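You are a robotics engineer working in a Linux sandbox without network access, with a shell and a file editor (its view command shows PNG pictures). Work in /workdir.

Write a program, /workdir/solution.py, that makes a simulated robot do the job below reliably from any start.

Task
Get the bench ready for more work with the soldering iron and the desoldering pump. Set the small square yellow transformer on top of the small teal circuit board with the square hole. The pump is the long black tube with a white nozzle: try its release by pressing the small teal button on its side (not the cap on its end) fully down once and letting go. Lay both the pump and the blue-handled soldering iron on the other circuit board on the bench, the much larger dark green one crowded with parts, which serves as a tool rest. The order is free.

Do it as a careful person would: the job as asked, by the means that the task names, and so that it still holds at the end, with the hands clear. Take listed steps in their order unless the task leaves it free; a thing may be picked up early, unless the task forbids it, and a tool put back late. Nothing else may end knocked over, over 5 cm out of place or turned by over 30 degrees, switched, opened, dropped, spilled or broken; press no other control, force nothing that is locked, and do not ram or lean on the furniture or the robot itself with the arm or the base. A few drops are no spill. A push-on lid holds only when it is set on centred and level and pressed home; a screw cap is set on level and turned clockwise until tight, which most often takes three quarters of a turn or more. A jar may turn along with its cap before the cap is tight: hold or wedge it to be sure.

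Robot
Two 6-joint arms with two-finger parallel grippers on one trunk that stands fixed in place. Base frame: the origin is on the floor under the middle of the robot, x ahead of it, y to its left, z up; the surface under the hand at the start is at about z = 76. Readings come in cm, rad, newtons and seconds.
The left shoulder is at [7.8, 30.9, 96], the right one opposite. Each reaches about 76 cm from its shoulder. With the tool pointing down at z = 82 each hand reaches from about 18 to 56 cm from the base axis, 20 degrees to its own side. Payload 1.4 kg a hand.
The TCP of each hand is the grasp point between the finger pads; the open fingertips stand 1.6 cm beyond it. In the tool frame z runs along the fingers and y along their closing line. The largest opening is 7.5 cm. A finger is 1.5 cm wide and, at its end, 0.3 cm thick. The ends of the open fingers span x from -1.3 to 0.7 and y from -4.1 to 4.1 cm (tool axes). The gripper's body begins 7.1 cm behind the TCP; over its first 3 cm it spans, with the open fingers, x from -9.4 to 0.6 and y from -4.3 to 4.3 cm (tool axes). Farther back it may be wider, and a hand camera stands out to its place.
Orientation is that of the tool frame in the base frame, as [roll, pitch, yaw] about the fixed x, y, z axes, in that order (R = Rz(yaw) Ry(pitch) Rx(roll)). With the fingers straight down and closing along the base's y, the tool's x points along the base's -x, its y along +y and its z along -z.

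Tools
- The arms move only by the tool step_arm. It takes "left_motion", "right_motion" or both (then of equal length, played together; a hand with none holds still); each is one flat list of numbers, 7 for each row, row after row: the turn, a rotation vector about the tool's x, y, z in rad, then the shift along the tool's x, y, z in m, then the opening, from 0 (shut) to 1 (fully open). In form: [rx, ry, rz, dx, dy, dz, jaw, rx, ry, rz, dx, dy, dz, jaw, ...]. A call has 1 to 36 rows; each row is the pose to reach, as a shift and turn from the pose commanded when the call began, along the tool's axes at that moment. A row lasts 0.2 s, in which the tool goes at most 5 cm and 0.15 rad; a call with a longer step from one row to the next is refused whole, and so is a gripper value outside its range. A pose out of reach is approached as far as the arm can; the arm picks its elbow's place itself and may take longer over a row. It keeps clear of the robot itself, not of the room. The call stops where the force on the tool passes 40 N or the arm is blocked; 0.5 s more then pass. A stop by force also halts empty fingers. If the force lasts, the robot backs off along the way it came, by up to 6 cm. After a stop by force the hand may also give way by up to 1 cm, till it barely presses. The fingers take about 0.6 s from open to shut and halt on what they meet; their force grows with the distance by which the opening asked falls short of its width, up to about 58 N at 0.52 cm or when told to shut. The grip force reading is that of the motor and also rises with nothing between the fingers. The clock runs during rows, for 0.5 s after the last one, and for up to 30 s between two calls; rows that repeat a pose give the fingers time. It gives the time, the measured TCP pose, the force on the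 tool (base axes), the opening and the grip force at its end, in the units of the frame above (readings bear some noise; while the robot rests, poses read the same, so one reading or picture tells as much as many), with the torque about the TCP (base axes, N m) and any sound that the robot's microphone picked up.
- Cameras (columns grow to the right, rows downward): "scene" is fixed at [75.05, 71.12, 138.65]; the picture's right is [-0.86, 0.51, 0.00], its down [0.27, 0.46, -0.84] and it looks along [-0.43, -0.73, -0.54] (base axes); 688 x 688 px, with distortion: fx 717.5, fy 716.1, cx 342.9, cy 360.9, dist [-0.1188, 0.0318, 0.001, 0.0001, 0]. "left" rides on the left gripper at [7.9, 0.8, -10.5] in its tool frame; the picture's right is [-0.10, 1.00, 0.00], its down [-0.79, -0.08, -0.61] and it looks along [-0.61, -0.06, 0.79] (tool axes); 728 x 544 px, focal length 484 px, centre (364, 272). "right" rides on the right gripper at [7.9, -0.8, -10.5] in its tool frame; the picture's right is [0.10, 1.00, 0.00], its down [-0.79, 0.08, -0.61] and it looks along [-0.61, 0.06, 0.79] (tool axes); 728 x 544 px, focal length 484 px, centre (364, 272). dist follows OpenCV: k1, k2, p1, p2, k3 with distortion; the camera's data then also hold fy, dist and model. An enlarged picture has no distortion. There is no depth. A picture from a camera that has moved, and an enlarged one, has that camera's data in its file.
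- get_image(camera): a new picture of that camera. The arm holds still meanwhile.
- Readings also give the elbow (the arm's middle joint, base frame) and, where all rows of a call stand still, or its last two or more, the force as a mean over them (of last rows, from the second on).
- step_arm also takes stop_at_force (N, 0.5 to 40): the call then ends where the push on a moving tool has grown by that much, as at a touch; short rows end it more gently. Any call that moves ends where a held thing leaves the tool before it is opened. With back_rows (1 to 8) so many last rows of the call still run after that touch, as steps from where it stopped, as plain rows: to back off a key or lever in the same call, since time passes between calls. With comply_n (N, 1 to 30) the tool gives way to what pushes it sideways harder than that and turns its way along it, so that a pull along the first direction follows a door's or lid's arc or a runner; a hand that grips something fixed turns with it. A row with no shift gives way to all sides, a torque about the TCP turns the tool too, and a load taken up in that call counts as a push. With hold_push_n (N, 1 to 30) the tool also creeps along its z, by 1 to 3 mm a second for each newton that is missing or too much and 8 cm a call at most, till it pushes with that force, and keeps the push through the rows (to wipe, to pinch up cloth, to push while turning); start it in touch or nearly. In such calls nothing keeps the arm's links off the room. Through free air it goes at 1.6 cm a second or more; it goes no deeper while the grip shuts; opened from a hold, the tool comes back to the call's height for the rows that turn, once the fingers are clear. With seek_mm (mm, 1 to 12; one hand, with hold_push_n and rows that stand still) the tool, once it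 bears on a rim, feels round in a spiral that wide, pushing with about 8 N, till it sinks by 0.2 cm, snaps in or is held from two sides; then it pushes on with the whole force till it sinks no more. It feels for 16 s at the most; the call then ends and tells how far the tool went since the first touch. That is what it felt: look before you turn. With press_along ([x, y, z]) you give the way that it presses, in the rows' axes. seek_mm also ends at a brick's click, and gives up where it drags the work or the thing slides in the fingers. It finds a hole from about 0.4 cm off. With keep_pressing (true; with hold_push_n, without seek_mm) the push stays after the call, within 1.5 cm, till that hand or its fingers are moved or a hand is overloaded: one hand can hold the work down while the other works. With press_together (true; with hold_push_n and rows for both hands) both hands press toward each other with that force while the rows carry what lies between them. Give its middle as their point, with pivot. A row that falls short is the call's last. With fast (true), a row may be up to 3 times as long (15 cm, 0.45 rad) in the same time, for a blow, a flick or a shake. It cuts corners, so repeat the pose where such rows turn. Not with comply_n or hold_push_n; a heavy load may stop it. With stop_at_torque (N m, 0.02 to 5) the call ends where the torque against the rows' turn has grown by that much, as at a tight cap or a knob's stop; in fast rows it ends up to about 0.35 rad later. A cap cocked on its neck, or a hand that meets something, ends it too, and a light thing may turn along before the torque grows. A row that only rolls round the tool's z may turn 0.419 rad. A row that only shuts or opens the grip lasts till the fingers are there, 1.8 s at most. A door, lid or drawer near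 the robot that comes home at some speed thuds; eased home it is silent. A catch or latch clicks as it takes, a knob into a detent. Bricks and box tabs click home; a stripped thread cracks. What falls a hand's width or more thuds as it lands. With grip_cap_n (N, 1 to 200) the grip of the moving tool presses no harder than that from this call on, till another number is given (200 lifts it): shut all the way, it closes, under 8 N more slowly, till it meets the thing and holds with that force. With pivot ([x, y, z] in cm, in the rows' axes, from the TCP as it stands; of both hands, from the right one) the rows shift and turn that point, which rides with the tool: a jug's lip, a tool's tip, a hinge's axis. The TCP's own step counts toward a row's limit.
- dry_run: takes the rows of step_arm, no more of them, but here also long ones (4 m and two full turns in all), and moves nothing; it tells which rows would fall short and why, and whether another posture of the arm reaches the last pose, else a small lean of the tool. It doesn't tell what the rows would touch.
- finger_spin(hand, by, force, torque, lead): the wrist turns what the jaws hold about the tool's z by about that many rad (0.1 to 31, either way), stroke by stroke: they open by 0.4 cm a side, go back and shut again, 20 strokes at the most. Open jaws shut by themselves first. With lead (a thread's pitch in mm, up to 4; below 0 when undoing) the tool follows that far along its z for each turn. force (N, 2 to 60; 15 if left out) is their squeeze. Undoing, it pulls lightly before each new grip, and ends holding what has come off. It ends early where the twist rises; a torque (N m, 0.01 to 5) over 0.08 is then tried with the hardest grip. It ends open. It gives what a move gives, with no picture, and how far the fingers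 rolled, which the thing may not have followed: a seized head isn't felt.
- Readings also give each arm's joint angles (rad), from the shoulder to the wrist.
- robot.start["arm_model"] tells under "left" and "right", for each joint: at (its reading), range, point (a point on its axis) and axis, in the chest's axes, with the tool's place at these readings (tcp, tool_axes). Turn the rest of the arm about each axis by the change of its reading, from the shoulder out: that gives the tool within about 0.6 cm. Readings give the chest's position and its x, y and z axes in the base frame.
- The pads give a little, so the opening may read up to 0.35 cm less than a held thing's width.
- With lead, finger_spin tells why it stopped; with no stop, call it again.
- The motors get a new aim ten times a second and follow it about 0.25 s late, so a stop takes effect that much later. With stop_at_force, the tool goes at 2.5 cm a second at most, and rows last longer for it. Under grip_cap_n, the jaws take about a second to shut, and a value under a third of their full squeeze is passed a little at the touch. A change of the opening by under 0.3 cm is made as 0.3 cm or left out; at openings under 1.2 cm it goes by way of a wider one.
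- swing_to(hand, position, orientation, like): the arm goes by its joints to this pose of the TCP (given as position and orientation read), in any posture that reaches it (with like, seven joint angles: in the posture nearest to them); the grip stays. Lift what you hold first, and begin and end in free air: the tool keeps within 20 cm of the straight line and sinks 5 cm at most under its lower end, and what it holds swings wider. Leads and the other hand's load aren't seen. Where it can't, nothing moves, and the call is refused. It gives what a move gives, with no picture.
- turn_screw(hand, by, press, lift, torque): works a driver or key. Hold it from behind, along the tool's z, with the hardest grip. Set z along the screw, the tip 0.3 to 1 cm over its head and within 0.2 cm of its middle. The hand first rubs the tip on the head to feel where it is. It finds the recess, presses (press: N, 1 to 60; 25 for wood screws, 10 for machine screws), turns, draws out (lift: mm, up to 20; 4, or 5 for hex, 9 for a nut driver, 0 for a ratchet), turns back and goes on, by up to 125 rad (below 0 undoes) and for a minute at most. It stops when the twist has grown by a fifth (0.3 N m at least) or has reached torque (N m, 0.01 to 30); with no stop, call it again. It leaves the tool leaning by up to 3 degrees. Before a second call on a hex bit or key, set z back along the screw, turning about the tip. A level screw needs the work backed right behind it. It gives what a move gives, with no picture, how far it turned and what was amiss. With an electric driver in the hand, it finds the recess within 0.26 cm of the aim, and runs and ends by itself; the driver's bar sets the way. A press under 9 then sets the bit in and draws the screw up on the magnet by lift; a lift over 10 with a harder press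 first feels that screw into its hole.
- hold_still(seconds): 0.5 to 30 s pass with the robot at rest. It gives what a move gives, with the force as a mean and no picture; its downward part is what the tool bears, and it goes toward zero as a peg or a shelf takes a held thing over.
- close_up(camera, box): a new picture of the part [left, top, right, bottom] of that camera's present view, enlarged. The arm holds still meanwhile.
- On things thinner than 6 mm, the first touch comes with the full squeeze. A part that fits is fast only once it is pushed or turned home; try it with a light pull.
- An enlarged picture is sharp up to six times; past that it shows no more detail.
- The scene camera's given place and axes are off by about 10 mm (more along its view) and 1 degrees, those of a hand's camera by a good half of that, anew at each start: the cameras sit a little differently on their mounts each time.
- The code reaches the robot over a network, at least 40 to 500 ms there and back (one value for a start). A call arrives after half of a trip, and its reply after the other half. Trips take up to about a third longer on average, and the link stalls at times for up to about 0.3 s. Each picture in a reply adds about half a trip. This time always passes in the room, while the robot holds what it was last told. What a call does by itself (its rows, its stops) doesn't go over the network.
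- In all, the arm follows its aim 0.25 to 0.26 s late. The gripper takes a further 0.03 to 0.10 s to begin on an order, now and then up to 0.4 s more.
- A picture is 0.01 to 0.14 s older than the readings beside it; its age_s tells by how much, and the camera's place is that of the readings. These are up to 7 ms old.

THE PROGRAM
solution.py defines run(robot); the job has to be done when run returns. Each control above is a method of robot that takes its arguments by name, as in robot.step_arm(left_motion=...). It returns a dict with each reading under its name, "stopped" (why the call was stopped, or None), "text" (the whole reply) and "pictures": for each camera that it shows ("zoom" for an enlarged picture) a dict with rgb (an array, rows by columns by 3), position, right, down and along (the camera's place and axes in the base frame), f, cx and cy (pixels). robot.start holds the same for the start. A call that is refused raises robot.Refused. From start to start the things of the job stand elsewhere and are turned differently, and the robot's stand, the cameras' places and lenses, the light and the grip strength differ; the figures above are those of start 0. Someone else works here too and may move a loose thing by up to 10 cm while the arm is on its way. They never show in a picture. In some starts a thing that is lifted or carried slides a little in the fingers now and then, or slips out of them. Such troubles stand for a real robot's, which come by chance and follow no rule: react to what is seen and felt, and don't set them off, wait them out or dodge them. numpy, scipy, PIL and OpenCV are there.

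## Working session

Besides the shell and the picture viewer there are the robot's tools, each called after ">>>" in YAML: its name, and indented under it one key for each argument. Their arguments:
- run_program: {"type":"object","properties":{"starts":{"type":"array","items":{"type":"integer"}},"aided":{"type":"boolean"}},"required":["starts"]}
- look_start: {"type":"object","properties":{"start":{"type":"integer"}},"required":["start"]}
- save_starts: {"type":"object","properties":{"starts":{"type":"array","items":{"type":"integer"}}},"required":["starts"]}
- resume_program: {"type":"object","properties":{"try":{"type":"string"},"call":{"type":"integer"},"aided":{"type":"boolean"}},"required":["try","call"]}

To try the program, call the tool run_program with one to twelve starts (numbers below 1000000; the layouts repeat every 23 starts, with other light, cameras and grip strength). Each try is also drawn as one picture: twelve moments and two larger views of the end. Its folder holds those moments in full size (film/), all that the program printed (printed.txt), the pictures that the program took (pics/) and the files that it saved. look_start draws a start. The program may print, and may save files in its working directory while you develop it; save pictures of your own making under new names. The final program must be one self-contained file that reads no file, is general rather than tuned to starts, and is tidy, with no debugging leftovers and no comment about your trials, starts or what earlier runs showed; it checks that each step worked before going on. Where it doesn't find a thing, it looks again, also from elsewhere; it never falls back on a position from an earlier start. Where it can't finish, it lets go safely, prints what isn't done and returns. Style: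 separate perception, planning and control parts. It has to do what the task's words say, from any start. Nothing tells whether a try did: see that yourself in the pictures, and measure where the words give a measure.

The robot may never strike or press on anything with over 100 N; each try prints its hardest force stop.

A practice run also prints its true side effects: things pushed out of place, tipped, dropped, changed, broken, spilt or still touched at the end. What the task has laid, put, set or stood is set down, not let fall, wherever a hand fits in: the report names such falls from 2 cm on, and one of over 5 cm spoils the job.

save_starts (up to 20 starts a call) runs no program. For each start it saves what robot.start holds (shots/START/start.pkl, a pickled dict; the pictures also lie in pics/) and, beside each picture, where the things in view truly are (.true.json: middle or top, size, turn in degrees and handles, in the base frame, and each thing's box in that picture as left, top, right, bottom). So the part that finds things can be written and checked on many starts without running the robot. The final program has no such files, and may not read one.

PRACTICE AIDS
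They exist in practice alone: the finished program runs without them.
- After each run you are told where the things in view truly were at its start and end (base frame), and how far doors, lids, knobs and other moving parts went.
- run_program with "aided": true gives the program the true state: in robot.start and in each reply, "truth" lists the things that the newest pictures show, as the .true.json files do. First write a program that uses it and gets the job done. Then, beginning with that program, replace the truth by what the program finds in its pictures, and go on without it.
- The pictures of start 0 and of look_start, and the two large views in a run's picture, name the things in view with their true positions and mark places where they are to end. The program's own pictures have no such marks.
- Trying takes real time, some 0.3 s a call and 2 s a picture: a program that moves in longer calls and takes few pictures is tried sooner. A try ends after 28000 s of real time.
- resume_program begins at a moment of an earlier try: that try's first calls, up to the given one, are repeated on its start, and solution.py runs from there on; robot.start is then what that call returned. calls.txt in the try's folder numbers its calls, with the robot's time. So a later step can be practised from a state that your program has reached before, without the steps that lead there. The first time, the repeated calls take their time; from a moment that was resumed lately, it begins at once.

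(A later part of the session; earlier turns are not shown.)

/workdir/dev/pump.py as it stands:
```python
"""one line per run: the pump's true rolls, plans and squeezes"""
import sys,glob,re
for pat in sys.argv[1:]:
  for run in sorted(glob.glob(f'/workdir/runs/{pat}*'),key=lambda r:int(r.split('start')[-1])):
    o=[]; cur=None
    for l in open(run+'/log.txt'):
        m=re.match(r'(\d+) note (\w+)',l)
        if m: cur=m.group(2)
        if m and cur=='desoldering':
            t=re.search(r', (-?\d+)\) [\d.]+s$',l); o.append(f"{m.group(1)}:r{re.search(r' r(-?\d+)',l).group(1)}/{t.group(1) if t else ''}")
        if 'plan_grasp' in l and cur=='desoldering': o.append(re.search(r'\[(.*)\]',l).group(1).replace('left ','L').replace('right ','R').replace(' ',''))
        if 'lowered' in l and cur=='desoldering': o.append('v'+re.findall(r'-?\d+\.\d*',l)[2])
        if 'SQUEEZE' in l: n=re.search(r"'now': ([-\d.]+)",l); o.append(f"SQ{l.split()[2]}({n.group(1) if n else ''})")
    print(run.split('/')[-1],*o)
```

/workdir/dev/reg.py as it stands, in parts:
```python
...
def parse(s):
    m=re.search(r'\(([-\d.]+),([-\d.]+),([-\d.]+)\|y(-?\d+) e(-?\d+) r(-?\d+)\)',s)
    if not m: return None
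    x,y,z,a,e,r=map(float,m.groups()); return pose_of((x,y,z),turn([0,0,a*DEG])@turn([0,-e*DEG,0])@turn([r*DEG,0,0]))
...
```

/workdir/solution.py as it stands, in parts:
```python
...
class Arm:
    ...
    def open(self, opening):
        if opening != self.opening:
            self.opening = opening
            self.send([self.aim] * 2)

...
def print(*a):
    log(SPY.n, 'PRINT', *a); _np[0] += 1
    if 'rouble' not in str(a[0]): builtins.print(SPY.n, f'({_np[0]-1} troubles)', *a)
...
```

>>> run_program:
  starts: [1007,1030,1001,1002,1003,1004,1005,1009]
  aided: true

```text
start 1007: the program ran to its end; ended at 934 s after 497 calls; force stops 0; side effects: none; picture: runs/020_start1007/film.png
truly, at the start (base frame, cm): small transformer middle [36.8, 12.9, 76.6], turned 25.0 degrees; power circuit board middle [37.1, -7.1, 76.9], turned 128.0 degrees; pump release button middle [50.7, 11.0, 78.1], slid to -0.0 (shut 0.0, open 0.2); desoldering pump middle [52.5, 8.6, 77.1], turned -65.0 degrees; wide green scrap board middle [51.5, -31.5, 76.8], turned -78.0 degrees; soldering iron middle [61.9, -7.3, 77.3], turned 174.0 degrees; iron temperature wheel middle [67.8, -8.0, 78.2], turned to 25.0 degrees (shut -125.0, open 125.0); pump plunger middle [49.2, 15.6, 77.1], slid to -0.0 (shut 0.0, open 4.0); white solvent dish middle [69.0, -34.0, 77.7], turned -90.0 degrees; soldering iron cord middle [72.3, -1.9, 76.9]
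truly, at the end (base frame, cm): small transformer middle [35.1, -5.8, 78.2], turned 39.0 degrees; power circuit board middle [36.9, -6.9, 76.9], turned 128.0 degrees; desoldering pump middle [46.8, -31.1, 78.3], turned 99.0 degrees; wide green scrap board middle [50.1, -30.1, 76.8], turned -82.0 degrees; soldering iron middle [52.2, -29.3, 78.1], turned -83.0 degrees; pump plunger middle [48.0, -38.6, 77.1], slid to -0.0 (shut 0.0, open 4.0); iron temperature wheel middle [51.9, -23.2, 78.0], turned to 25.0 degrees (shut -125.0, open 125.0)
truly, parts that move: pump release button slides from 0 (shut) to 2 (open) mm: -0 at the start, -0 to 2 on the way, -0 at the end; iron temperature wheel turns from -125 (shut) to 125 (open) degrees: 25 at the start, 25 to 25 on the way, 25 at the end; pump plunger slides from 0 (shut) to 40 (open) mm: -0 at the start, -0 to -0 on the way, -0 at the end; nipper handle turns from 0 (shut) to 30 (open) degrees: 29.8 at the start, 29.8 to 29.8 on the way, 29.8 at the end; bench outlet switch turns from -12 (shut) to 12 (open) degrees: -12 at the start, -12 to -12 on the way, -12 at the end
497 (2 troubles) The job is done.

start 1030: the program ran to its end; ended at 704 s after 388 calls; force stops 0; side effects: none; picture: runs/020_start1030/film.png
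truly, at the start (base frame, cm): small transformer middle [36.8, 12.9, 76.6], turned 25.0 degrees; power circuit board middle [37.1, -7.1, 76.9], turned 128.0 degrees; pump release button middle [50.7, 11.0, 78.1], slid to -0.0 (shut 0.0, open 0.2); desoldering pump middle [52.5, 8.6, 77.1], turned -65.0 degrees; wide green scrap board middle [51.5, -31.5, 76.8], turned -78.0 degrees; soldering iron middle [61.9, -7.3, 77.3], turned 174.0 degrees; pump plunger middle [49.2, 15.6, 77.1], slid to -0.0 (shut 0.0, open 4.0); iron temperature wheel middle [67.8, -8.0, 78.2], turned to 25.0 degrees (shut -125.0, open 125.0); white solvent dish middle [69.0, -34.0, 77.7], turned -90.0 degrees; large screwdriver middle [81.0, 28.5, 77.1], turned -15.0 degrees; soldering iron cord middle [72.3, -1.9, 76.9]; steel parts dish middle [77.0, -23.0, 77.0], turned -90.0 degrees
truly, at the end (base frame, cm): small transformer middle [34.7, -6.4, 78.2], turned 39.0 degrees; power circuit board middle [37.1, -7.1, 76.9], turned 129.0 degrees; pump release button middle [46.3, -29.2, 77.4], slid to -0.0 (shut 0.0, open 0.2); desoldering pump middle [47.7, -31.9, 78.1], turned -75.0 degrees; wide green scrap board middle [51.4, -31.5, 76.8], turned -78.0 degrees; soldering iron middle [54.1, -30.9, 78.1], turned -74.0 degrees; pump plunger middle [45.7, -24.5, 78.8], slid to -0.0 (shut 0.0, open 4.0); iron temperature wheel middle [52.5, -25.1, 78.4], turned to 25.0 degrees (shut -125.0, open 125.0)
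truly, parts that move: pump release button slides from 0 (shut) to 2 (open) mm: -0 at the start, -0 to 2 on the way, -0 at the end; pump plunger slides from 0 (shut) to 40 (open) mm: -0 at the start, -0 to -0 on the way, -0 at the end; iron temperature wheel turns from -125 (shut) to 125 (open) degrees: 25 at the start, 25 to 25 on the way, 25 at the end; nipper handle turns from 0 (shut) to 30 (open) degrees: 29.8 at the start, 29.8 to 29.8 on the way, 29.8 at the end; bench outlet switch turns from -12 (shut) to 12 (open) degrees: -12 at the start, -12 to -12 on the way, -12 at the end
388 (1 troubles) The job is done.

start 1001: the program ran to its end; ended at 860 s after 472 calls; force stops 0; side effects: none; picture: runs/020_start1001/film.png
truly, at the start (base frame, cm): small transformer middle [37.8, 18.9, 76.6], turned 24.0 degrees; power circuit board middle [39.3, 0.9, 76.9], turned -149.0 degrees; pump release button middle [52.7, 15.1, 78.1], slid to -0.0 (shut 0.0, open 0.2); desoldering pump middle [53.3, 12.2, 77.1], turned -90.0 degrees; wide green scrap board middle [46.0, -28.6, 76.8], turned -143.0 degrees; soldering iron middle [60.8, -6.1, 77.1], turned 168.0 degrees; pump plunger middle [53.3, 19.9, 77.1], slid to -0.0 (shut 0.0, open 4.0); iron temperature wheel middle [66.7, -7.6, 77.6], turned to 25.0 degrees (shut -125.0, open 125.0)
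truly, at the end (base frame, cm): small transformer middle [37.5, -0.3, 78.2], turned -59.0 degrees; power circuit board middle [39.1, 0.9, 76.9], turned -149.0 degrees; pump release button middle [47.2, -25.3, 78.7], slid to -0.0 (shut 0.0, open 0.2); desoldering pump middle [44.3, -26.0, 78.0], turned -146.0 degrees; wide green scrap board middle [46.1, -28.6, 76.8], turned -143.0 degrees; soldering iron middle [47.9, -30.8, 78.3], turned -143.0 degrees; pump plunger middle [50.6, -21.7, 78.7], slid to -0.0 (shut 0.0, open 4.0); iron temperature wheel middle [52.8, -27.2, 78.7], turned to 25.0 degrees (shut -125.0, open 125.0)
truly, parts that move: pump release button slides from 0 (shut) to 2 (open) mm: -0 at the start, -0 to 2 on the way, -0 at the end; pump plunger slides from 0 (shut) to 40 (open) mm: -0 at the start, -0 to -0 on the way, -0 at the end; iron temperature wheel turns from -125 (shut) to 125 (open) degrees: 25 at the start, 25 to 25 on the way, 25 at the end; nipper handle turns from 0 (shut) to 30 (open) degrees: 29.8 at the start, 29.8 to 29.8 on the way, 29.8 at the end; bench outlet switch turns from -12 (shut) to 12 (open) degrees: -12 at the start, -12 to -12 on the way, -12 at the end
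472 (6 troubles) The job is done.

start 1002: the program ran to its end; ended at 623 s after 330 calls; force stops 0; side effects: none; picture: runs/020_start1002/film.png
truly, at the start (base frame, cm): small transformer middle [34.9, 26.1, 76.6], turned 0.0 degrees; power circuit board middle [32.8, 4.6, 76.9], turned -163.0 degrees; pump release button middle [44.7, 19.1, 78.1], slid to -0.0 (shut 0.0, open 0.2); desoldering pump middle [44.7, 16.1, 77.1], turned -101.0 degrees; wide green scrap board middle [35.8, -17.3, 76.8], turned 108.0 degrees; soldering iron middle [56.4, -0.3, 77.1], turned 11.0 degrees; pump plunger middle [46.3, 23.7, 77.1], slid to -0.0 (shut 0.0, open 4.0); iron temperature wheel middle [50.6, -1.7, 77.7], turned to 25.0 degrees (shut -125.0, open 125.0); soldering iron cord middle [63.9, 8.7, 76.7]; large screwdriver middle [76.0, 33.5, 77.1], turned -15.0 degrees; white solvent dish middle [64.0, -29.0, 77.7], turned -90.0 degrees; steel parts dish middle [72.0, -18.0, 77.0], turned -90.0 degrees
truly, at the end (base frame, cm): small transformer middle [30.8, 3.8, 78.2], turned -72.0 degrees; power circuit board middle [32.8, 4.6, 76.9], turned -163.0 degrees; pump release button middle [31.6, -16.1, 77.5], slid to -0.0 (shut 0.0, open 0.2); desoldering pump middle [33.6, -18.4, 78.1], turned -66.0 degrees; wide green scrap board middle [35.8, -17.3, 76.8], turned 108.0 degrees; soldering iron middle [38.8, -16.9, 78.2], turned -72.0 degrees; pump plunger middle [30.5, -11.4, 78.8], slid to -0.0 (shut 0.0, open 4.0); iron temperature wheel middle [36.7, -11.2, 78.4], turned to 25.0 degrees (shut -125.0, open 125.0); white solvent dish middle [64.0, -29.0, 77.7], turned -90.0 degrees
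truly, parts that move: pump release button slides from 0 (shut) to 2 (open) mm: -0 at the start, -0 to 2 on the way, -0 at the end; pump plunger slides from 0 (shut) to 40 (open) mm: -0 at the start, -0 to -0 on the way, -0 at the end; iron temperature wheel turns from -125 (shut) to 125 (open) degrees: 25 at the start, 25 to 25 on the way, 25 at the end; nipper handle turns from 0 (shut) to 30 (open) degrees: 29.8 at the start, 29.8 to 29.8 on the way, 29.8 at the end; bench outlet switch turns from -12 (shut) to 12 (open) degrees: -12 at the start, -12 to -12 on the way, -12 at the end
330 (0 troubles) The job is done.

start 1003: the program ran to its end; ended at 590 s after 344 calls; force stops 0; side effects: none; picture: runs/020_start1003/film.png
truly, at the start (base frame, cm): small transformer middle [25.1, 17.3, 76.6], turned -21.0 degrees; power circuit board middle [27.8, -8.3, 76.9], turned 92.0 degrees; pump release button middle [36.6, 12.6, 78.1], slid to -0.0 (shut 0.0, open 0.2); desoldering pump middle [37.5, 9.8, 77.1], turned -83.0 degrees; wide green scrap board middle [34.2, -35.9, 76.8], turned 36.0 degrees; soldering iron middle [47.0, 0.1, 77.1], turned 92.0 degrees; pump plunger middle [36.6, 17.4, 77.1], slid to -0.0 (shut 0.0, open 4.0); iron temperature wheel middle [47.0, -5.9, 77.6], turned to 25.0 degrees (shut -125.0, open 125.0); soldering iron cord middle [62.8, -0.1, 76.7]; white solvent dish middle [59.0, -39.0, 77.7], turned -90.0 degrees
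truly, at the end (base frame, cm): small transformer middle [27.3, -5.7, 78.2], turned -90.0 degrees; power circuit board middle [27.8, -8.3, 76.9], turned 92.0 degrees; pump release button middle [33.8, -31.4, 78.0], slid to -0.0 (shut 0.0, open 0.2); desoldering pump middle [32.4, -34.2, 78.0], turned -138.0 degrees; wide green scrap board middle [34.2, -35.9, 76.8], turned 36.0 degrees; soldering iron middle [36.3, -37.7, 77.8], turned 41.0 degrees; iron temperature wheel middle [31.7, -41.4, 78.8], turned to 25.0 degrees (shut -125.0, open 125.0); pump plunger middle [38.1, -29.1, 78.8], slid to -0.0 (shut 0.0, open 4.0); soldering iron cord middle [54.5, -27.2, 77.3]; white solvent dish middle [59.0, -39.0, 77.7], turned -90.0 degrees; large screwdriver middle [71.0, 23.5, 77.1], turned -15.0 degrees
truly, parts that move: pump release button slides from 0 (shut) to 2 (open) mm: -0 at the start, -0 to 2 on the way, -0 at the end; pump plunger slides from 0 (shut) to 40 (open) mm: -0 at the start, -0 to -0 on the way, -0 at the end; iron temperature wheel turns from -125 (shut) to 125 (open) degrees: 25 at the start, 25 to 25 on the way, 25 at the end; nipper handle turns from 0 (shut) to 30 (open) degrees: 29.8 at the start, 29.8 to 29.8 on the way, 29.8 at the end; tweezer leaf turns from 0 (shut) to 3 (open) degrees: 3.2 at the start, 3.2 to 3.2 on the way, 3.2 at the end; bench outlet switch turns from -12 (shut) to 12 (open) degrees: -12 at the start, -12 to -12 on the way, -12 at the end
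344 (0 troubles) The job is done.

start 1004: the program ran to its end; ended at 615 s after 356 calls; force stops 0; side effects: none; picture: runs/020_start1004/film.png
truly, at the start (base frame, cm): small transformer middle [38.1, 14.3, 76.6], turned 163.0 degrees; power circuit board middle [32.9, -5.9, 76.9], turned -60.0 degrees; pump release button middle [49.5, 14.3, 78.1], slid to -0.0 (shut 0.0, open 0.2); desoldering pump middle [49.3, 11.3, 77.1], turned -104.0 degrees; wide green scrap board middle [36.7, -29.1, 76.8], turned -91.0 degrees; soldering iron middle [54.8, -5.9, 77.1], turned 6.0 degrees; iron temperature wheel middle [48.8, -6.7, 77.7], turned to 25.0 degrees (shut -125.0, open 125.0); pump plunger middle [51.2, 18.8, 77.1], slid to -0.0 (shut 0.0, open 4.0); soldering iron cord middle [62.2, 3.0, 76.8]; white solvent dish middle [64.0, -34.0, 77.7], turned -90.0 degrees
truly, at the end (base frame, cm): small transformer middle [34.1, -7.8, 78.2], turned -149.0 degrees; power circuit board middle [32.9, -5.9, 76.9], turned -60.0 degrees; pump release button middle [34.1, -26.1, 77.7], slid to -0.0 (shut 0.0, open 0.2); desoldering pump middle [33.0, -29.0, 78.1], turned -92.0 degrees; wide green scrap board middle [36.7, -29.1, 76.8], turned -91.0 degrees; soldering iron middle [39.0, -28.9, 78.2], turned -89.0 degrees; pump plunger middle [33.2, -21.3, 78.8], slid to -0.0 (shut 0.0, open 4.0); iron temperature wheel middle [38.5, -22.9, 78.1], turned to 25.0 degrees (shut -125.0, open 125.0); white solvent dish middle [64.0, -34.0, 77.7], turned -90.0 degrees; large screwdriver middle [76.0, 28.5, 77.1], turned -15.0 degrees
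truly, parts that move: pump release button slides from 0 (shut) to 2 (open) mm: -0 at the start, -0 to 2 on the way, -0 at the end; iron temperature wheel turns from -125 (shut) to 125 (open) degrees: 25 at the start, 25 to 25 on the way, 25 at the end; pump plunger slides from 0 (shut) to 40 (open) mm: -0 at the start, -0 to -0 on the way, -0 at the end; nipper handle turns from 0 (shut) to 30 (open) degrees: 29.8 at the start, 29.8 to 29.8 on the way, 29.8 at the end; bench outlet switch turns from -12 (shut) to 12 (open) degrees: -12 at the start, -12 to -12 on the way, -12 at the end
356 (2 troubles) The job is done.

start 1005: the program ran to its end; ended at 706 s after 332 calls; force stops 0; side effects: none; picture: runs/020_start1005/film.png
truly, at the start (base frame, cm): small transformer middle [36.1, 11.2, 76.6], turned 127.0 degrees; power circuit board middle [32.8, -3.3, 76.9], turned 163.0 degrees; pump release button middle [47.2, 15.1, 77.9], slid to -0.0 (shut 0.0, open 0.2); desoldering pump middle [48.0, 12.2, 77.1], turned -90.0 degrees; wide green scrap board middle [41.7, -22.8, 76.8], turned -172.0 degrees; soldering iron middle [52.4, -3.3, 77.2], turned 0.0 degrees; pump plunger middle [48.0, 19.9, 77.1], slid to -0.0 (shut 0.0, open 4.0); iron temperature wheel middle [46.4, -3.5, 77.9], turned to 25.0 degrees (shut -125.0, open 125.0); soldering iron cord middle [61.9, 11.1, 76.7]; white solvent dish middle [64.0, -34.0, 77.7], turned -90.0 degrees; large screwdriver middle [76.0, 28.5, 77.1], turned -15.0 degrees; steel parts dish middle [72.0, -23.0, 77.0], turned -90.0 degrees
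truly, at the end (base frame, cm): small transformer middle [29.7, -3.7, 78.2], turned 74.0 degrees; power circuit board middle [32.3, -3.3, 76.9], turned 163.0 degrees; pump release button middle [39.8, -27.1, 78.1], slid to -0.0 (shut 0.0, open 0.2); desoldering pump middle [42.3, -25.2, 78.1], turned 15.0 degrees; wide green scrap board middle [41.7, -22.8, 76.8], turned -172.0 degrees; soldering iron middle [41.0, -19.1, 78.2], turned 7.0 degrees; pump plunger middle [34.9, -27.2, 78.8], slid to -0.0 (shut 0.0, open 4.0); iron temperature wheel middle [35.1, -20.2, 78.1], turned to 25.0 degrees (shut -125.0, open 125.0); white solvent dish middle [64.0, -34.0, 77.7], turned -90.0 degrees
truly, parts that move: pump release button slides from 0 (shut) to 2 (open) mm: -0 at the start, -0 to 2 on the way, -0 at the end; pump plunger slides from 0 (shut) to 40 (open) mm: -0 at the start, -0 to -0 on the way, -0 at the end; iron temperature wheel turns from -125 (shut) to 125 (open) degrees: 25 at the start, 25 to 25 on the way, 25 at the end; nipper handle turns from 0 (shut) to 30 (open) degrees: 29.8 at the start, 29.8 to 29.8 on the way, 29.8 at the end; bench outlet switch turns from -12 (shut) to 12 (open) degrees: -12 at the start, -12 to -12 on the way, -12 at the end
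332 (0 troubles) The job is done.

start 1009: the program ran to its end; ended at 605 s after 332 calls; force stops 0; side effects: none; picture: runs/020_start1009/film.png
truly, at the start (base frame, cm): small transformer middle [40.1, 27.0, 76.6], turned -155.0 degrees; power circuit board middle [32.1, 6.7, 76.9], turned -48.0 degrees; pump release button middle [51.0, 26.3, 78.1], slid to -0.0 (shut 0.0, open 0.2); desoldering pump middle [51.4, 23.4, 77.1], turned -94.0 degrees; wide green scrap board middle [45.6, -21.4, 76.8], turned -87.0 degrees; soldering iron middle [57.3, -0.5, 77.1], turned -179.0 degrees; pump plunger middle [51.8, 31.1, 77.1], slid to -0.0 (shut 0.0, open 4.0); large screwdriver middle [76.0, 33.5, 77.1], turned -15.0 degrees; iron temperature wheel middle [63.3, -0.6, 77.6], turned to 25.0 degrees (shut -125.0, open 125.0)
truly, at the end (base frame, cm): small transformer middle [33.9, 5.9, 78.2], turned -138.0 degrees; power circuit board middle [32.1, 6.7, 76.9], turned -48.0 degrees; desoldering pump middle [42.4, -22.2, 78.0], turned -89.0 degrees; wide green scrap board middle [45.6, -21.4, 76.8], turned -87.0 degrees; soldering iron middle [48.3, -21.0, 78.3], turned -91.0 degrees; pump plunger middle [42.3, -14.5, 78.6], slid to -0.0 (shut 0.0, open 4.0); iron temperature wheel middle [48.6, -14.9, 78.6], turned to 25.0 degrees (shut -125.0, open 125.0); white solvent dish middle [64.0, -29.0, 77.7], turned -90.0 degrees
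truly, parts that move: pump release button slides from 0 (shut) to 2 (open) mm: -0 at the start, -0 to 2 on the way, -0 at the end; pump plunger slides from 0 (shut) to 40 (open) mm: -0 at the start, -0 to -0 on the way, -0 at the end; iron temperature wheel turns from -125 (shut) to 125 (open) degrees: 25 at the start, 25 to 25 on the way, 25 at the end; nipper handle turns from 0 (shut) to 30 (open) degrees: 29.8 at the start, 29.8 to 29.8 on the way, 29.8 at the end; bench outlet switch turns from -12 (shut) to 12 (open) degrees: -12 at the start, -12 to -12 on the way, -12 at the end
332 (0 troubles) The job is done.
```

```bash
cd /workdir/dev && rm -rf ../runs/*/pics; ./py pump.py 020; grep -h PRINT ../runs/020_start{1007,1030,1001,1004}/log.txt | cut -c1-120
```

```text
020_start1001 39:r34/29 45:r30/29 112:r30/29 3.62LG(1.0,180,-15,5) v-0.46 149:r106/121 0.49LG(-2.9,0,0,10) v-0.25 SQ2.26(0.2) 184:r114/121 2.35RG(2.5,180,40,-5) v-0.3 224:r-112/-121 230:r-112/-121 1.64RG(1.0,180,35,-5) v-0.3 267:r-112/-121 273:r-112/-121 1.60RG(4.0,180,25,-5) v0.11 307:r-112/-117 1.29RG(2.5,180,25,-5) v-0.64 v-0.97 355:r-63/-68 458:r-64/-68
020_start1002 39:r31/29 45:r30/29 113:r30/29 1.50LG(1.0,0,0,-10) v-0.25 v-0.83 156:r67/76 0.44LG(-2.9,0,5,-10) v0. SQ2.3(0.2) 189:r111/122 0.57RG(2.5,180,15,0) v-0.51 v-1.36 239:r84/132 316:r82/132
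020_start1003 39:r31/30 45:r28/30 120:r28/30 0.36LG(1.0,0,5,-20) v-0.09 v-0.74 162:r77/89 0.39LG(-2.9,0,0,-5) v0.04 SQ2.3(0.2) 196:r108/121 0.27RG(1.0,180,15,0) v-0.12 v-0.97 248:r78/108 326:r79/108
020_start1004 39:r30/30 45:r31/30 113:r-112/-121 1.78LG(-2.9,0,0,0) v-0.34 SQ2.23(0.2) 147:r-112/-119 1.62RG(1.0,180,35,-5) v-0.15 v-0.73 201:r-112/-121 343:r-112/-121
020_start1005 39:r47/45 45:r43/45 59:r44/45 1.34LG(1.0,0,25,-15) v-0.31 v-0.67 109:r84/89 0.34LG(-2.9,0,0,-5) v-0.21 SQ2.29(0.2) 143:r87/121 0.71RG(1.0,0,20,5) v-0.34 v-0.89 193:r84/104 307:r84/104
020_start1007 39:r28/30 45:r29/30 227:r28/30 1.92LG(1.0,0,35,-15) v0.03 v-0.74 274:r48/59 0.31LG(1.0,0,0,-20) v0.02 v-0.64 318:r99/119 0.97LG(-2.9,0,0,5) v-0.01 SQ2.27(0.2) 351:r99/121 2.69RG(1.0,180,15,-15) 0.42LG(1.0,0,10,0) v-0.18 v-0.57 404:r105/83 484:r103/83
020_start1009 39:r30/29 45:r31/29 111:r31/29 1.66LG(1.0,0,10,-10) v-0.18 v-0.9 156:r58/59 0.82LG(-2.9,0,10,-10) v0.08 SQ2.34(0.2) 187:r114/119 0.28RG(1.0,180,15,0) v-0.19 v-1.46 238:r90/122 318:r89/122
020_start1030 39:r28/30 45:r30/30 165:r29/30 1.92LG(1.0,0,35,-15) v-0.02 v-0.64 214:r95/59 0.18RG(-2.9,0,10,5) SQ2.2(0.2) 244:r117/121 0.45RG(1.0,0,20,0) v-0.02 v-1.03 295:r134/150 375:r138/150
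75 PRINT Trouble: something holds the right hand back
133 PRINT Trouble: the green board is no longer where it was seen
497 PRINT The job is done.
76 PRINT Trouble: something holds the right hand back
388 PRINT The job is done.
130 PRINT Trouble: the left arm stopped: stopped in row 7 (left hand): the held thing left the tool; the commanded pose 
205 PRINT Trouble: the right arm stopped: stopped in row 4 (right hand): the held thing left the tool; the commanded pos
249 PRINT Trouble: the right arm stopped: stopped in row 4 (right hand): the held thing left the tool; the commanded pos
289 PRINT Trouble: the right arm stopped: stopped in row 7 (right hand): the held thing left the tool; the commanded pos
381 PRINT Trouble: the left arm stopped: stopped in row 4 (left hand): the held thing left the tool; the commanded pose 
415 PRINT Trouble: the left arm stopped: stopped in row 4 (left hand): the held thing left the tool; the commanded pose 
472 PRINT The job is done.
229 PRINT Trouble: the left arm stopped: stopped in row 4 (left hand): the held thing left the tool; the commanded pose 
263 PRINT Trouble: the right arm stopped: stopped in row 4 (right hand): the held thing left the tool; the commanded pos
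356 PRINT The job is done.
```

View /workdir/runs/020_start1007/film.png

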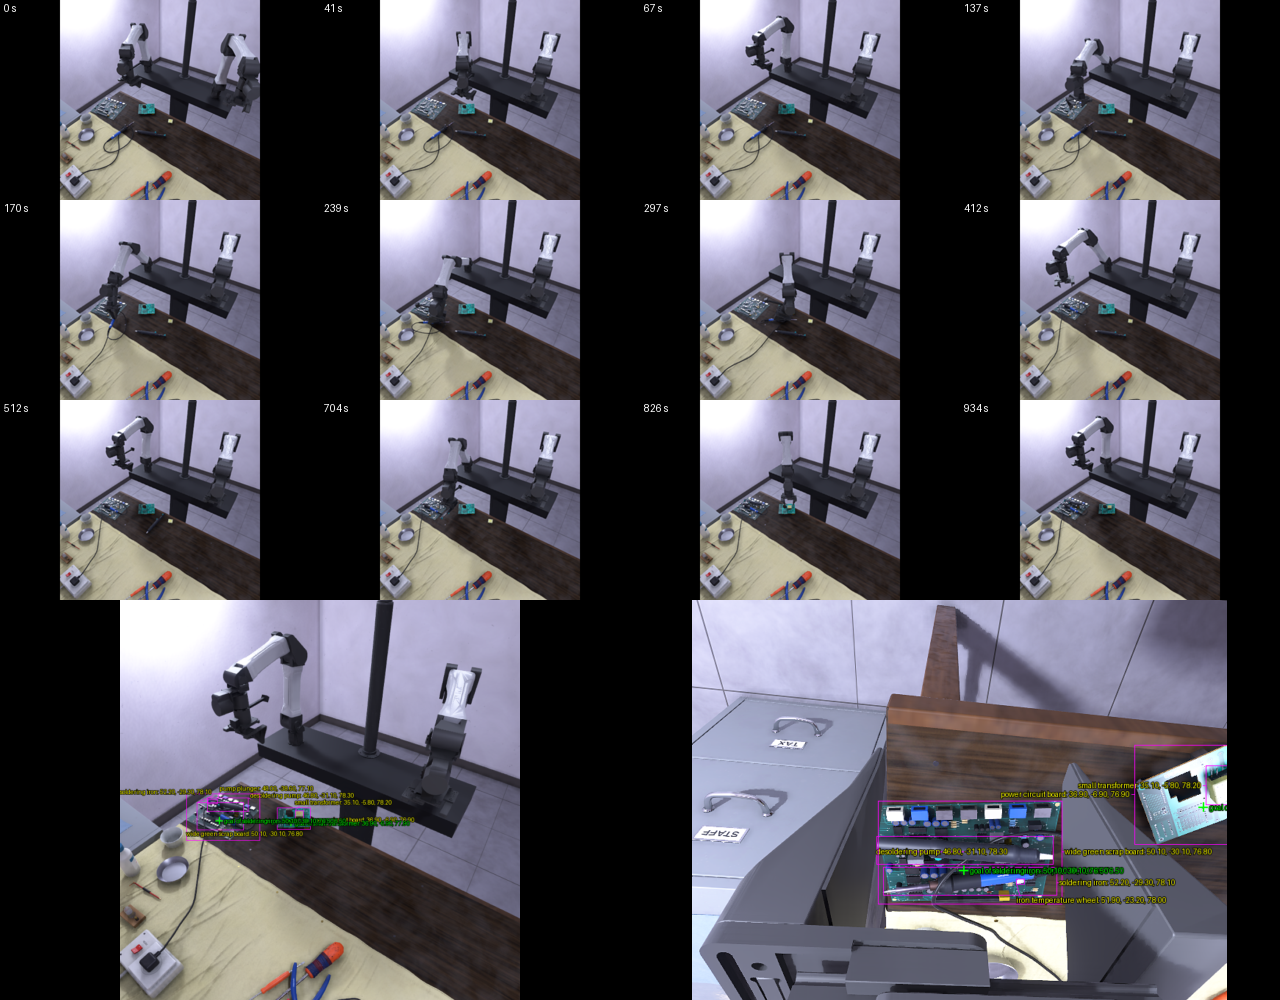

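```bash
cd /workdir && cat src/[0-9]*.py > solution.py && python -m py_compile solution.py && cat > dev/lint.py <<'E'
import ast,re,collections
s=open('/workdir/solution.py').read(); t=ast.parse(s)
print('long lines',[i+1 for i,l in enumerate(s.splitlines()) if len(l)>120], 'trailing',[i+1 for i,l in enumerate(s.splitlines()) if l!=l.rstrip()], 'lines',len(s.splitlines()))
loads=collections.Counter([n.id for n in ast.walk(t) if isinstance(n,ast.Name) and isinstance(n.ctx,ast.Load)]+[n.attr for n in ast.walk(t) if isinstance(n,ast.Attribute) and isinstance(n.ctx,ast.Load)])
defs=[n.name for n in ast.walk(t) if isinstance(n,(ast.FunctionDef,ast.ClassDef))]+[n.id for n in ast.walk(t) if isinstance(n,ast.Name) and isinstance(n.ctx,ast.Store)]+[n.attr for n in ast.walk(t) if isinstance(n,ast.Attribute) and isinstance(n.ctx,ast.Store)]+[(a.asname or a.name) for n in ast.walk(t) if isinstance(n,(ast.Import,ast.ImportFrom)) for a in n.names]
print('unused',sorted({d for d in defs if not loads[d]}))
for f in ast.walk(t):
    if isinstance(f,ast.FunctionDef):
        L={n.id for n in ast.walk(f) if isinstance(n,ast.Name) and isinstance(n.ctx,ast.Load)}
        S={n.id for n in ast.walk(f) if isinstance(n,ast.Name) and isinstance(n.ctx,ast.Store)}|{a.arg for a in f.args.args}
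        if S-L-{'_','self'}: print(f.name,S-L-{'_','self'})
print(re.findall(r'.*(?:truth|open\(.*["\']|pickle|imwrite|time\.).*',s))
E
python dev/lint.py; cp solution.py dev/final_v1.py; tail -c 200 solution.py
```

```text
long lines [] trailing [] lines 1722
unused ['_', '__init__', 'run']
[]
ame]]
        left += [] if self.pressed else ["the pump's release is not tried"]
        print("Not done: " + "; ".join(left) if left else "The job is done.")


def run(robot):
    Job(robot).work()
```

>>> run_program:
  starts: [100,101,102,103,104,105,106,107]

```text
start 100: the program ran to its end; ended at 622 s after 335 calls; force stops 0; side effects: none; picture: runs/021_start100/film.png
truly, at the start (base frame, cm): small transformer middle [42.7, 9.0, 76.6], turned 80.0 degrees; power circuit board middle [34.7, -2.2, 76.9], turned -81.0 degrees; pump release button middle [53.0, 14.2, 78.1], slid to -0.0 (shut 0.0, open 0.2); desoldering pump middle [53.4, 11.3, 77.1], turned -93.0 degrees; wide green scrap board middle [43.5, -21.8, 76.8], turned 89.0 degrees; soldering iron middle [58.9, -4.0, 77.1], turned 176.0 degrees; pump plunger middle [53.8, 19.0, 77.1], slid to -0.0 (shut 0.0, open 4.0); iron temperature wheel middle [64.9, -4.2, 77.6], turned to 25.0 degrees (shut -125.0, open 125.0); white solvent dish middle [64.0, -34.0, 77.7], turned -90.0 degrees; soldering iron cord middle [70.3, -8.4, 76.9]; steel parts dish middle [72.0, -23.0, 77.0], turned -90.0 degrees
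truly, at the end (base frame, cm): small transformer middle [35.4, -3.7, 78.2], turned 9.0 degrees; power circuit board middle [34.7, -2.2, 76.9], turned -80.0 degrees; desoldering pump middle [41.1, -22.8, 78.0], turned -83.0 degrees; wide green scrap board middle [43.5, -21.8, 76.8], turned 89.0 degrees; soldering iron middle [46.0, -22.5, 78.2], turned -92.0 degrees; pump plunger middle [40.2, -15.2, 78.6], slid to -0.0 (shut 0.0, open 4.0); iron temperature wheel middle [46.2, -16.5, 78.6], turned to 25.0 degrees (shut -125.0, open 125.0); white solvent dish middle [64.0, -34.0, 77.7], turned -90.0 degrees
truly, parts that move: pump release button slides from 0 (shut) to 2 (open) mm: -0 at the start, -0 to 2 on the way, -0 at the end; pump plunger slides from 0 (shut) to 40 (open) mm: -0 at the start, -0 to -0 on the way, -0 at the end; iron temperature wheel turns from -125 (shut) to 125 (open) degrees: 25 at the start, 25 to 25 on the way, 25 at the end; nipper handle turns from 0 (shut) to 30 (open) degrees: 29.8 at the start, 29.8 to 29.8 on the way, 29.8 at the end; bench outlet switch turns from -12 (shut) to 12 (open) degrees: -12 at the start, -12 to -12 on the way, -12 at the end
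The job is done.

start 101: the program ran to its end; ended at 587 s after 327 calls; force stops 0; side effects: none; picture: runs/021_start101/film.png
truly, at the start (base frame, cm): small transformer middle [30.6, 20.5, 76.6], turned 169.0 degrees; power circuit board middle [33.5, 10.1, 76.9], turned -180.0 degrees; pump release button middle [47.1, 28.5, 78.1], slid to -0.0 (shut 0.0, open 0.2); desoldering pump middle [48.2, 25.7, 77.1], turned -79.0 degrees; wide green scrap board middle [37.5, -24.0, 76.8], turned 2.0 degrees; soldering iron middle [47.7, -4.6, 77.1], turned 143.0 degrees; iron temperature wheel middle [52.4, -8.4, 77.6], turned to 25.0 degrees (shut -125.0, open 125.0); pump plunger middle [46.8, 33.3, 77.1], slid to -0.0 (shut 0.0, open 4.0); white solvent dish middle [64.0, -29.0, 77.7], turned -90.0 degrees; soldering iron cord middle [69.3, 7.0, 76.7]; steel parts dish middle [72.0, -18.0, 77.0], turned -90.0 degrees
truly, at the end (base frame, cm): small transformer middle [31.5, 9.9, 78.2], turned 90.0 degrees; power circuit board middle [33.5, 10.1, 76.9], turned -180.0 degrees; pump release button middle [40.0, -19.9, 78.1], slid to -0.0 (shut 0.0, open 0.2); desoldering pump middle [37.3, -21.5, 78.1], turned -170.0 degrees; wide green scrap board middle [37.5, -24.0, 76.8], turned 2.0 degrees; soldering iron middle [37.7, -26.5, 78.4], turned -178.0 degrees; iron temperature wheel middle [43.7, -26.5, 78.6], turned to 25.0 degrees (shut -125.0, open 125.0); pump plunger middle [44.9, -20.2, 78.8], slid to -0.0 (shut 0.0, open 4.0); white solvent dish middle [64.0, -29.0, 77.7], turned -90.0 degrees; large screwdriver middle [76.0, 33.5, 77.1], turned -15.0 degrees
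truly, parts that move: pump release button slides from 0 (shut) to 2 (open) mm: -0 at the start, -0 to 2 on the way, -0 at the end; iron temperature wheel turns from -125 (shut) to 125 (open) degrees: 25 at the start, 25 to 25 on the way, 25 at the end; pump plunger slides from 0 (shut) to 40 (open) mm: -0 at the start, -0 to -0 on the way, -0 at the end; nipper handle turns from 0 (shut) to 30 (open) degrees: 29.8 at the start, 29.8 to 29.8 on the way, 29.8 at the end; tweezer leaf turns from 0 (shut) to 3 (open) degrees: 3.2 at the start, 3.2 to 3.2 on the way, 3.2 at the end
The job is done.

start 102: the program ran to its end; ended at 665 s after 370 calls; force stops 0; side effects: none; picture: runs/021_start102/film.png
truly, at the start (base frame, cm): small transformer middle [40.3, 11.5, 76.6], turned 159.0 degrees; power circuit board middle [36.0, -6.3, 76.9], turned -99.0 degrees; pump release button middle [54.7, 11.8, 78.0], slid to -0.0 (shut 0.0, open 0.2); desoldering pump middle [54.9, 8.9, 77.1], turned -101.0 degrees; wide green scrap board middle [44.0, -35.3, 76.8], turned 56.0 degrees; soldering iron middle [57.3, -8.2, 77.1], turned 0.0 degrees; pump plunger middle [56.4, 16.4, 77.2], slid to -0.0 (shut 0.0, open 4.0); iron temperature wheel middle [51.3, -8.4, 77.7], turned to 25.0 degrees (shut -125.0, open 125.0); soldering iron cord middle [67.3, 6.1, 76.7]; large screwdriver middle [81.0, 23.5, 77.1], turned -15.0 degrees
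truly, at the end (base frame, cm): small transformer middle [36.3, -8.4, 78.2], turned 80.0 degrees; power circuit board middle [36.0, -6.3, 76.9], turned -99.0 degrees; desoldering pump middle [43.3, -34.8, 77.5], turned -134.0 degrees; wide green scrap board middle [44.0, -35.3, 76.8], turned 56.0 degrees; soldering iron middle [46.8, -38.5, 78.0], turned 31.0 degrees; iron temperature wheel middle [41.7, -41.5, 79.1], turned to 25.0 degrees (shut -125.0, open 125.0); pump plunger middle [48.7, -29.3, 77.6], slid to -0.0 (shut 0.0, open 4.0); soldering iron cord middle [59.7, -20.4, 77.1]
truly, parts that move: pump release button slides from 0 (shut) to 2 (open) mm: -0 at the start, -0 to 2 on the way, -0 at the end; pump plunger slides from 0 (shut) to 40 (open) mm: -0 at the start, -0 to -0 on the way, -0 at the end; iron temperature wheel turns from -125 (shut) to 125 (open) degrees: 25 at the start, 25 to 25 on the way, 25 at the end; nipper handle turns from 0 (shut) to 30 (open) degrees: 29.8 at the start, 29.8 to 29.8 on the way, 29.8 at the end; tweezer leaf turns from 0 (shut) to 3 (open) degrees: 3.2 at the start, 3.2 to 3.2 on the way, 3.2 at the end
The job is done.

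start 103: the program ran to its end; ended at 536 s after 287 calls; force stops 0; side effects: none; picture: runs/021_start103/film.png
truly, at the start (base frame, cm): small transformer middle [29.5, 12.7, 76.6], turned 96.0 degrees; power circuit board middle [31.7, -0.9, 76.9], turned 14.0 degrees; pump release button middle [44.5, 14.8, 77.9], slid to -0.0 (shut 0.0, open 0.2); desoldering pump middle [46.6, 12.6, 77.1], turned -63.0 degrees; wide green scrap board middle [42.0, -26.5, 76.8], turned 69.0 degrees; soldering iron middle [52.4, -8.3, 77.1], turned 0.0 degrees; iron temperature wheel middle [46.3, -8.5, 77.7], turned to 25.0 degrees (shut -125.0, open 125.0); pump plunger middle [43.0, 19.5, 77.1], slid to -0.0 (shut 0.0, open 4.0); white solvent dish middle [64.0, -39.0, 77.7], turned -90.0 degrees; soldering iron cord middle [61.5, 5.6, 77.0]; steel parts dish middle [72.0, -28.0, 77.0], turned -90.0 degrees; large screwdriver middle [76.0, 23.5, 77.1], turned -15.0 degrees
truly, at the end (base frame, cm): small transformer middle [32.9, -1.9, 78.2], turned 91.0 degrees; power circuit board middle [31.1, -2.0, 76.9], turned 3.0 degrees; desoldering pump middle [39.0, -24.8, 78.5], turned -127.0 degrees; wide green scrap board middle [42.0, -26.5, 76.8], turned 69.0 degrees; soldering iron middle [44.7, -27.3, 78.0], turned 57.0 degrees; iron temperature wheel middle [41.7, -32.4, 79.4], turned to 25.0 degrees (shut -125.0, open 125.0); soldering iron cord middle [55.6, -14.3, 77.1]; white solvent dish middle [64.0, -39.0, 77.7], turned -90.0 degrees
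truly, parts that move: pump release button slides from 0 (shut) to 2 (open) mm: -0 at the start, -0 to 2 on the way, -0 at the end; iron temperature wheel turns from -125 (shut) to 125 (open) degrees: 25 at the start, 25 to 25 on the way, 25 at the end; pump plunger slides from 0 (shut) to 40 (open) mm: -0 at the start, -0 to -0 on the way, -0 at the end; nipper handle turns from 0 (shut) to 30 (open) degrees: 29.8 at the start, 29.8 to 29.8 on the way, 29.8 at the end; tweezer leaf turns from 0 (shut) to 3 (open) degrees: 3.2 at the start, 3.2 to 3.2 on the way, 3.2 at the end
The job is done.

start 104: the program ran to its end; ended at 871 s after 481 calls; force stops 0; side effects: none; picture: runs/021_start104/film.png
truly, at the start (base frame, cm): small transformer middle [37.8, 18.9, 76.6], turned 24.0 degrees; power circuit board middle [39.3, 0.9, 76.9], turned -149.0 degrees; pump release button middle [52.7, 15.1, 78.1], slid to -0.0 (shut 0.0, open 0.2); desoldering pump middle [53.3, 12.2, 77.1], turned -90.0 degrees; wide green scrap board middle [46.0, -28.6, 76.8], turned -143.0 degrees; soldering iron middle [60.8, -6.1, 77.1], turned 168.0 degrees; pump plunger middle [53.3, 19.9, 77.1], slid to -0.0 (shut 0.0, open 4.0); iron temperature wheel middle [66.7, -7.6, 77.6], turned to 25.0 degrees (shut -125.0, open 125.0)
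truly, at the end (base frame, cm): small transformer middle [37.8, -0.7, 78.2], turned -59.0 degrees; power circuit board middle [39.3, 0.9, 76.9], turned -149.0 degrees; pump release button middle [45.8, -23.7, 77.7], slid to -0.0 (shut 0.0, open 0.2); desoldering pump middle [44.0, -26.2, 78.0], turned -145.0 degrees; wide green scrap board middle [46.2, -28.5, 76.8], turned -143.0 degrees; soldering iron middle [47.1, -30.9, 78.3], turned -142.0 degrees; iron temperature wheel middle [51.9, -27.3, 78.5], turned to 25.0 degrees (shut -125.0, open 125.0); pump plunger middle [50.3, -21.8, 78.7], slid to -0.0 (shut 0.0, open 4.0)
truly, parts that move: pump release button slides from 0 (shut) to 2 (open) mm: -0 at the start, -0 to 2 on the way, -0 at the end; pump plunger slides from 0 (shut) to 40 (open) mm: -0 at the start, -0 to -0 on the way, -0 at the end; iron temperature wheel turns from -125 (shut) to 125 (open) degrees: 25 at the start, 25 to 25 on the way, 25 at the end; nipper handle turns from 0 (shut) to 30 (open) degrees: 29.8 at the start, 29.8 to 29.8 on the way, 29.8 at the end; bench outlet switch turns from -12 (shut) to 12 (open) degrees: -12 at the start, -12 to -12 on the way, -12 at the end
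Trouble: the left arm stopped: stopped in row 4 (left hand): the held thing left the tool; the commanded pose is now the measured one
Trouble: the left arm stopped: stopped in row 6 (left hand): the held thing left the tool; the commanded pose is now the measured one
The job is done.

start 105: the program ran to its end; ended at 801 s after 370 calls; force stops 0; side effects: none; picture: runs/021_start105/film.png
truly, at the start (base frame, cm): small transformer middle [34.9, 26.1, 76.6], turned 0.0 degrees; power circuit board middle [32.8, 4.6, 76.9], turned -163.0 degrees; pump release button middle [44.7, 19.1, 78.1], slid to -0.0 (shut 0.0, open 0.2); desoldering pump middle [44.7, 16.1, 77.1], turned -101.0 degrees; wide green scrap board middle [35.8, -17.3, 76.8], turned 108.0 degrees; soldering iron middle [56.4, -0.3, 77.1], turned 11.0 degrees; pump plunger middle [46.3, 23.7, 77.1], slid to -0.0 (shut 0.0, open 4.0); iron temperature wheel middle [50.6, -1.7, 77.7], turned to 25.0 degrees (shut -125.0, open 125.0); large screwdriver middle [76.0, 33.5, 77.1], turned -15.0 degrees; soldering iron cord middle [63.9, 8.7, 76.7]
truly, at the end (base frame, cm): small transformer middle [31.1, 4.0, 78.2], turned -72.0 degrees; power circuit board middle [32.8, 4.6, 76.9], turned -163.0 degrees; pump release button middle [31.3, -16.2, 78.0], slid to -0.0 (shut 0.0, open 0.2); desoldering pump middle [33.6, -18.4, 78.1], turned -65.0 degrees; wide green scrap board middle [35.8, -17.3, 76.8], turned 108.0 degrees; soldering iron middle [38.1, -16.3, 78.4], turned -72.0 degrees; pump plunger middle [30.4, -11.4, 78.8], slid to -0.0 (shut 0.0, open 4.0); iron temperature wheel middle [36.1, -10.6, 78.6], turned to 25.0 degrees (shut -125.0, open 125.0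); white solvent dish middle [64.0, -29.0, 77.7], turned -90.0 degrees
truly, parts that move: pump release button slides from 0 (shut) to 2 (open) mm: -0 at the start, -0 to 2 on the way, -0 at the end; pump plunger slides from 0 (shut) to 40 (open) mm: -0 at the start, -0 to -0 on the way, -0 at the end; iron temperature wheel turns from -125 (shut) to 125 (open) degrees: 25 at the start, 25 to 25 on the way, 25 at the end; nipper handle turns from 0 (shut) to 30 (open) degrees: 29.8 at the start, 29.8 to 29.8 on the way, 29.8 at the end; bench outlet switch turns from -12 (shut) to 12 (open) degrees: -12 at the start, -12 to -12 on the way, -12 at the end
Trouble: the right arm stopped: stopped in row 7 (right hand): the held thing left the tool; the commanded pose is now the measured one
The job is done.

start 106: the program ran to its end; ended at 690 s after 370 calls; force stops 0; side effects: none; picture: runs/021_start106/film.png
truly, at the start (base frame, cm): small transformer middle [25.1, 17.3, 76.6], turned -21.0 degrees; power circuit board middle [27.8, -8.3, 76.9], turned 92.0 degrees; pump release button middle [36.6, 12.6, 78.1], slid to -0.0 (shut 0.0, open 0.2); desoldering pump middle [37.5, 9.8, 77.1], turned -83.0 degrees; wide green scrap board middle [34.2, -35.9, 76.8], turned 36.0 degrees; soldering iron middle [47.0, 0.1, 77.1], turned 92.0 degrees; pump plunger middle [36.6, 17.4, 77.1], slid to -0.0 (shut 0.0, open 4.0); iron temperature wheel middle [47.0, -5.9, 77.6], turned to 25.0 degrees (shut -125.0, open 125.0); large screwdriver middle [71.0, 23.5, 77.1], turned -15.0 degrees; soldering iron cord middle [62.8, -0.1, 76.7]; nipper handle middle [71.5, 24.0, 77.8], turned to 29.8 degrees (shut 0.0, open 30.0); wire nippers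 middle [70.8, 28.7, 76.7], turned 5.0 degrees; small screwdriver middle [73.3, 19.2, 76.7], turned -18.0 degrees; white solvent dish middle [59.0, -39.0, 77.7], turned -90.0 degrees; steel parts dish middle [67.0, -28.0, 77.0], turned -90.0 degrees
truly, at the end (base frame, cm): small transformer middle [27.5, -6.1, 78.2], turned -89.0 degrees; power circuit board middle [27.8, -8.3, 76.9], turned 92.0 degrees; pump release button middle [33.2, -32.3, 76.9], slid to -0.0 (shut 0.0, open 0.2); desoldering pump middle [31.8, -35.0, 77.5], turned -138.0 degrees; wide green scrap board middle [34.2, -35.9, 76.8], turned 36.0 degrees; soldering iron middle [36.5, -36.9, 78.0], turned 50.0 degrees; iron temperature wheel middle [32.5, -41.4, 78.8], turned to 25.0 degrees (shut -125.0, open 125.0); pump plunger middle [37.5, -29.8, 77.5], slid to -0.0 (shut 0.0, open 4.0); soldering iron cord middle [55.1, -27.0, 77.2]; white solvent dish middle [59.0, -39.0, 77.7], turned -90.0 degrees; large screwdriver middle [71.0, 23.5, 77.1], turned -15.0 degrees
truly, parts that move: pump release button slides from 0 (shut) to 2 (open) mm: -0 at the start, -0 to 2 on the way, -0 at the end; pump plunger slides from 0 (shut) to 40 (open) mm: -0 at the start, -0 to -0 on the way, -0 at the end; iron temperature wheel turns from -125 (shut) to 125 (open) degrees: 25 at the start, 25 to 25 on the way, 25 at the end; nipper handle turns from 0 (shut) to 30 (open) degrees: 29.8 at the start, 29.8 to 29.8 on the way, 29.8 at the end; tweezer leaf turns from 0 (shut) to 3 (open) degrees: 3.2 at the start, 3.2 to 3.2 on the way, 3.2 at the end; bench outlet switch turns from -12 (shut) to 12 (open) degrees: -12 at the start, -12 to -12 on the way, -12 at the end
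Trouble: the right arm stopped: stopped in row 4 (right hand): the held thing left the tool; the commanded pose is now the measured one
The job is done.

start 107: the program ran to its end; ended at 514 s after 296 calls; force stops 0; side effects: none; picture: runs/021_start107/film.png
truly, at the start (base frame, cm): small transformer middle [38.1, 14.3, 76.6], turned 163.0 degrees; power circuit board middle [32.9, -5.9, 76.9], turned -59.0 degrees; pump release button middle [49.5, 14.3, 78.1], slid to -0.0 (shut 0.0, open 0.2); desoldering pump middle [49.3, 11.3, 77.1], turned -104.0 degrees; wide green scrap board middle [36.7, -29.1, 76.8], turned -91.0 degrees; soldering iron middle [54.8, -5.9, 77.1], turned 6.0 degrees; iron temperature wheel middle [48.8, -6.7, 77.7], turned to 25.0 degrees (shut -125.0, open 125.0); pump plunger middle [51.2, 18.8, 77.1], slid to -0.0 (shut 0.0, open 4.0)
truly, at the end (base frame, cm): small transformer middle [34.4, -7.7, 78.2], turned -149.0 degrees; power circuit board middle [32.9, -5.9, 76.9], turned -60.0 degrees; desoldering pump middle [33.3, -28.1, 78.1], turned -92.0 degrees; wide green scrap board middle [36.9, -29.1, 76.8], turned -91.0 degrees; soldering iron middle [38.9, -29.2, 78.2], turned -87.0 degrees; pump plunger middle [33.5, -20.4, 79.0], slid to -0.0 (shut 0.0, open 4.0); iron temperature wheel middle [38.3, -23.2, 78.3], turned to 25.0 degrees (shut -125.0, open 125.0); white solvent dish middle [64.0, -34.0, 77.7], turned -90.0 degrees
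truly, parts that move: pump release button slides from 0 (shut) to 2 (open) mm: -0 at the start, -0 to 2 on the way, -0 at the end; iron temperature wheel turns from -125 (shut) to 125 (open) degrees: 25 at the start, 25 to 25 on the way, 25 at the end; pump plunger slides from 0 (shut) to 40 (open) mm: -0 at the start, -0 to -0 on the way, -0 at the end; nipper handle turns from 0 (shut) to 30 (open) degrees: 29.8 at the start, 29.8 to 29.8 on the way, 29.8 at the end; bench outlet switch turns from -12 (shut) to 12 (open) degrees: -12 at the start, -12 to -12 on the way, -12 at the end
The job is done.
```

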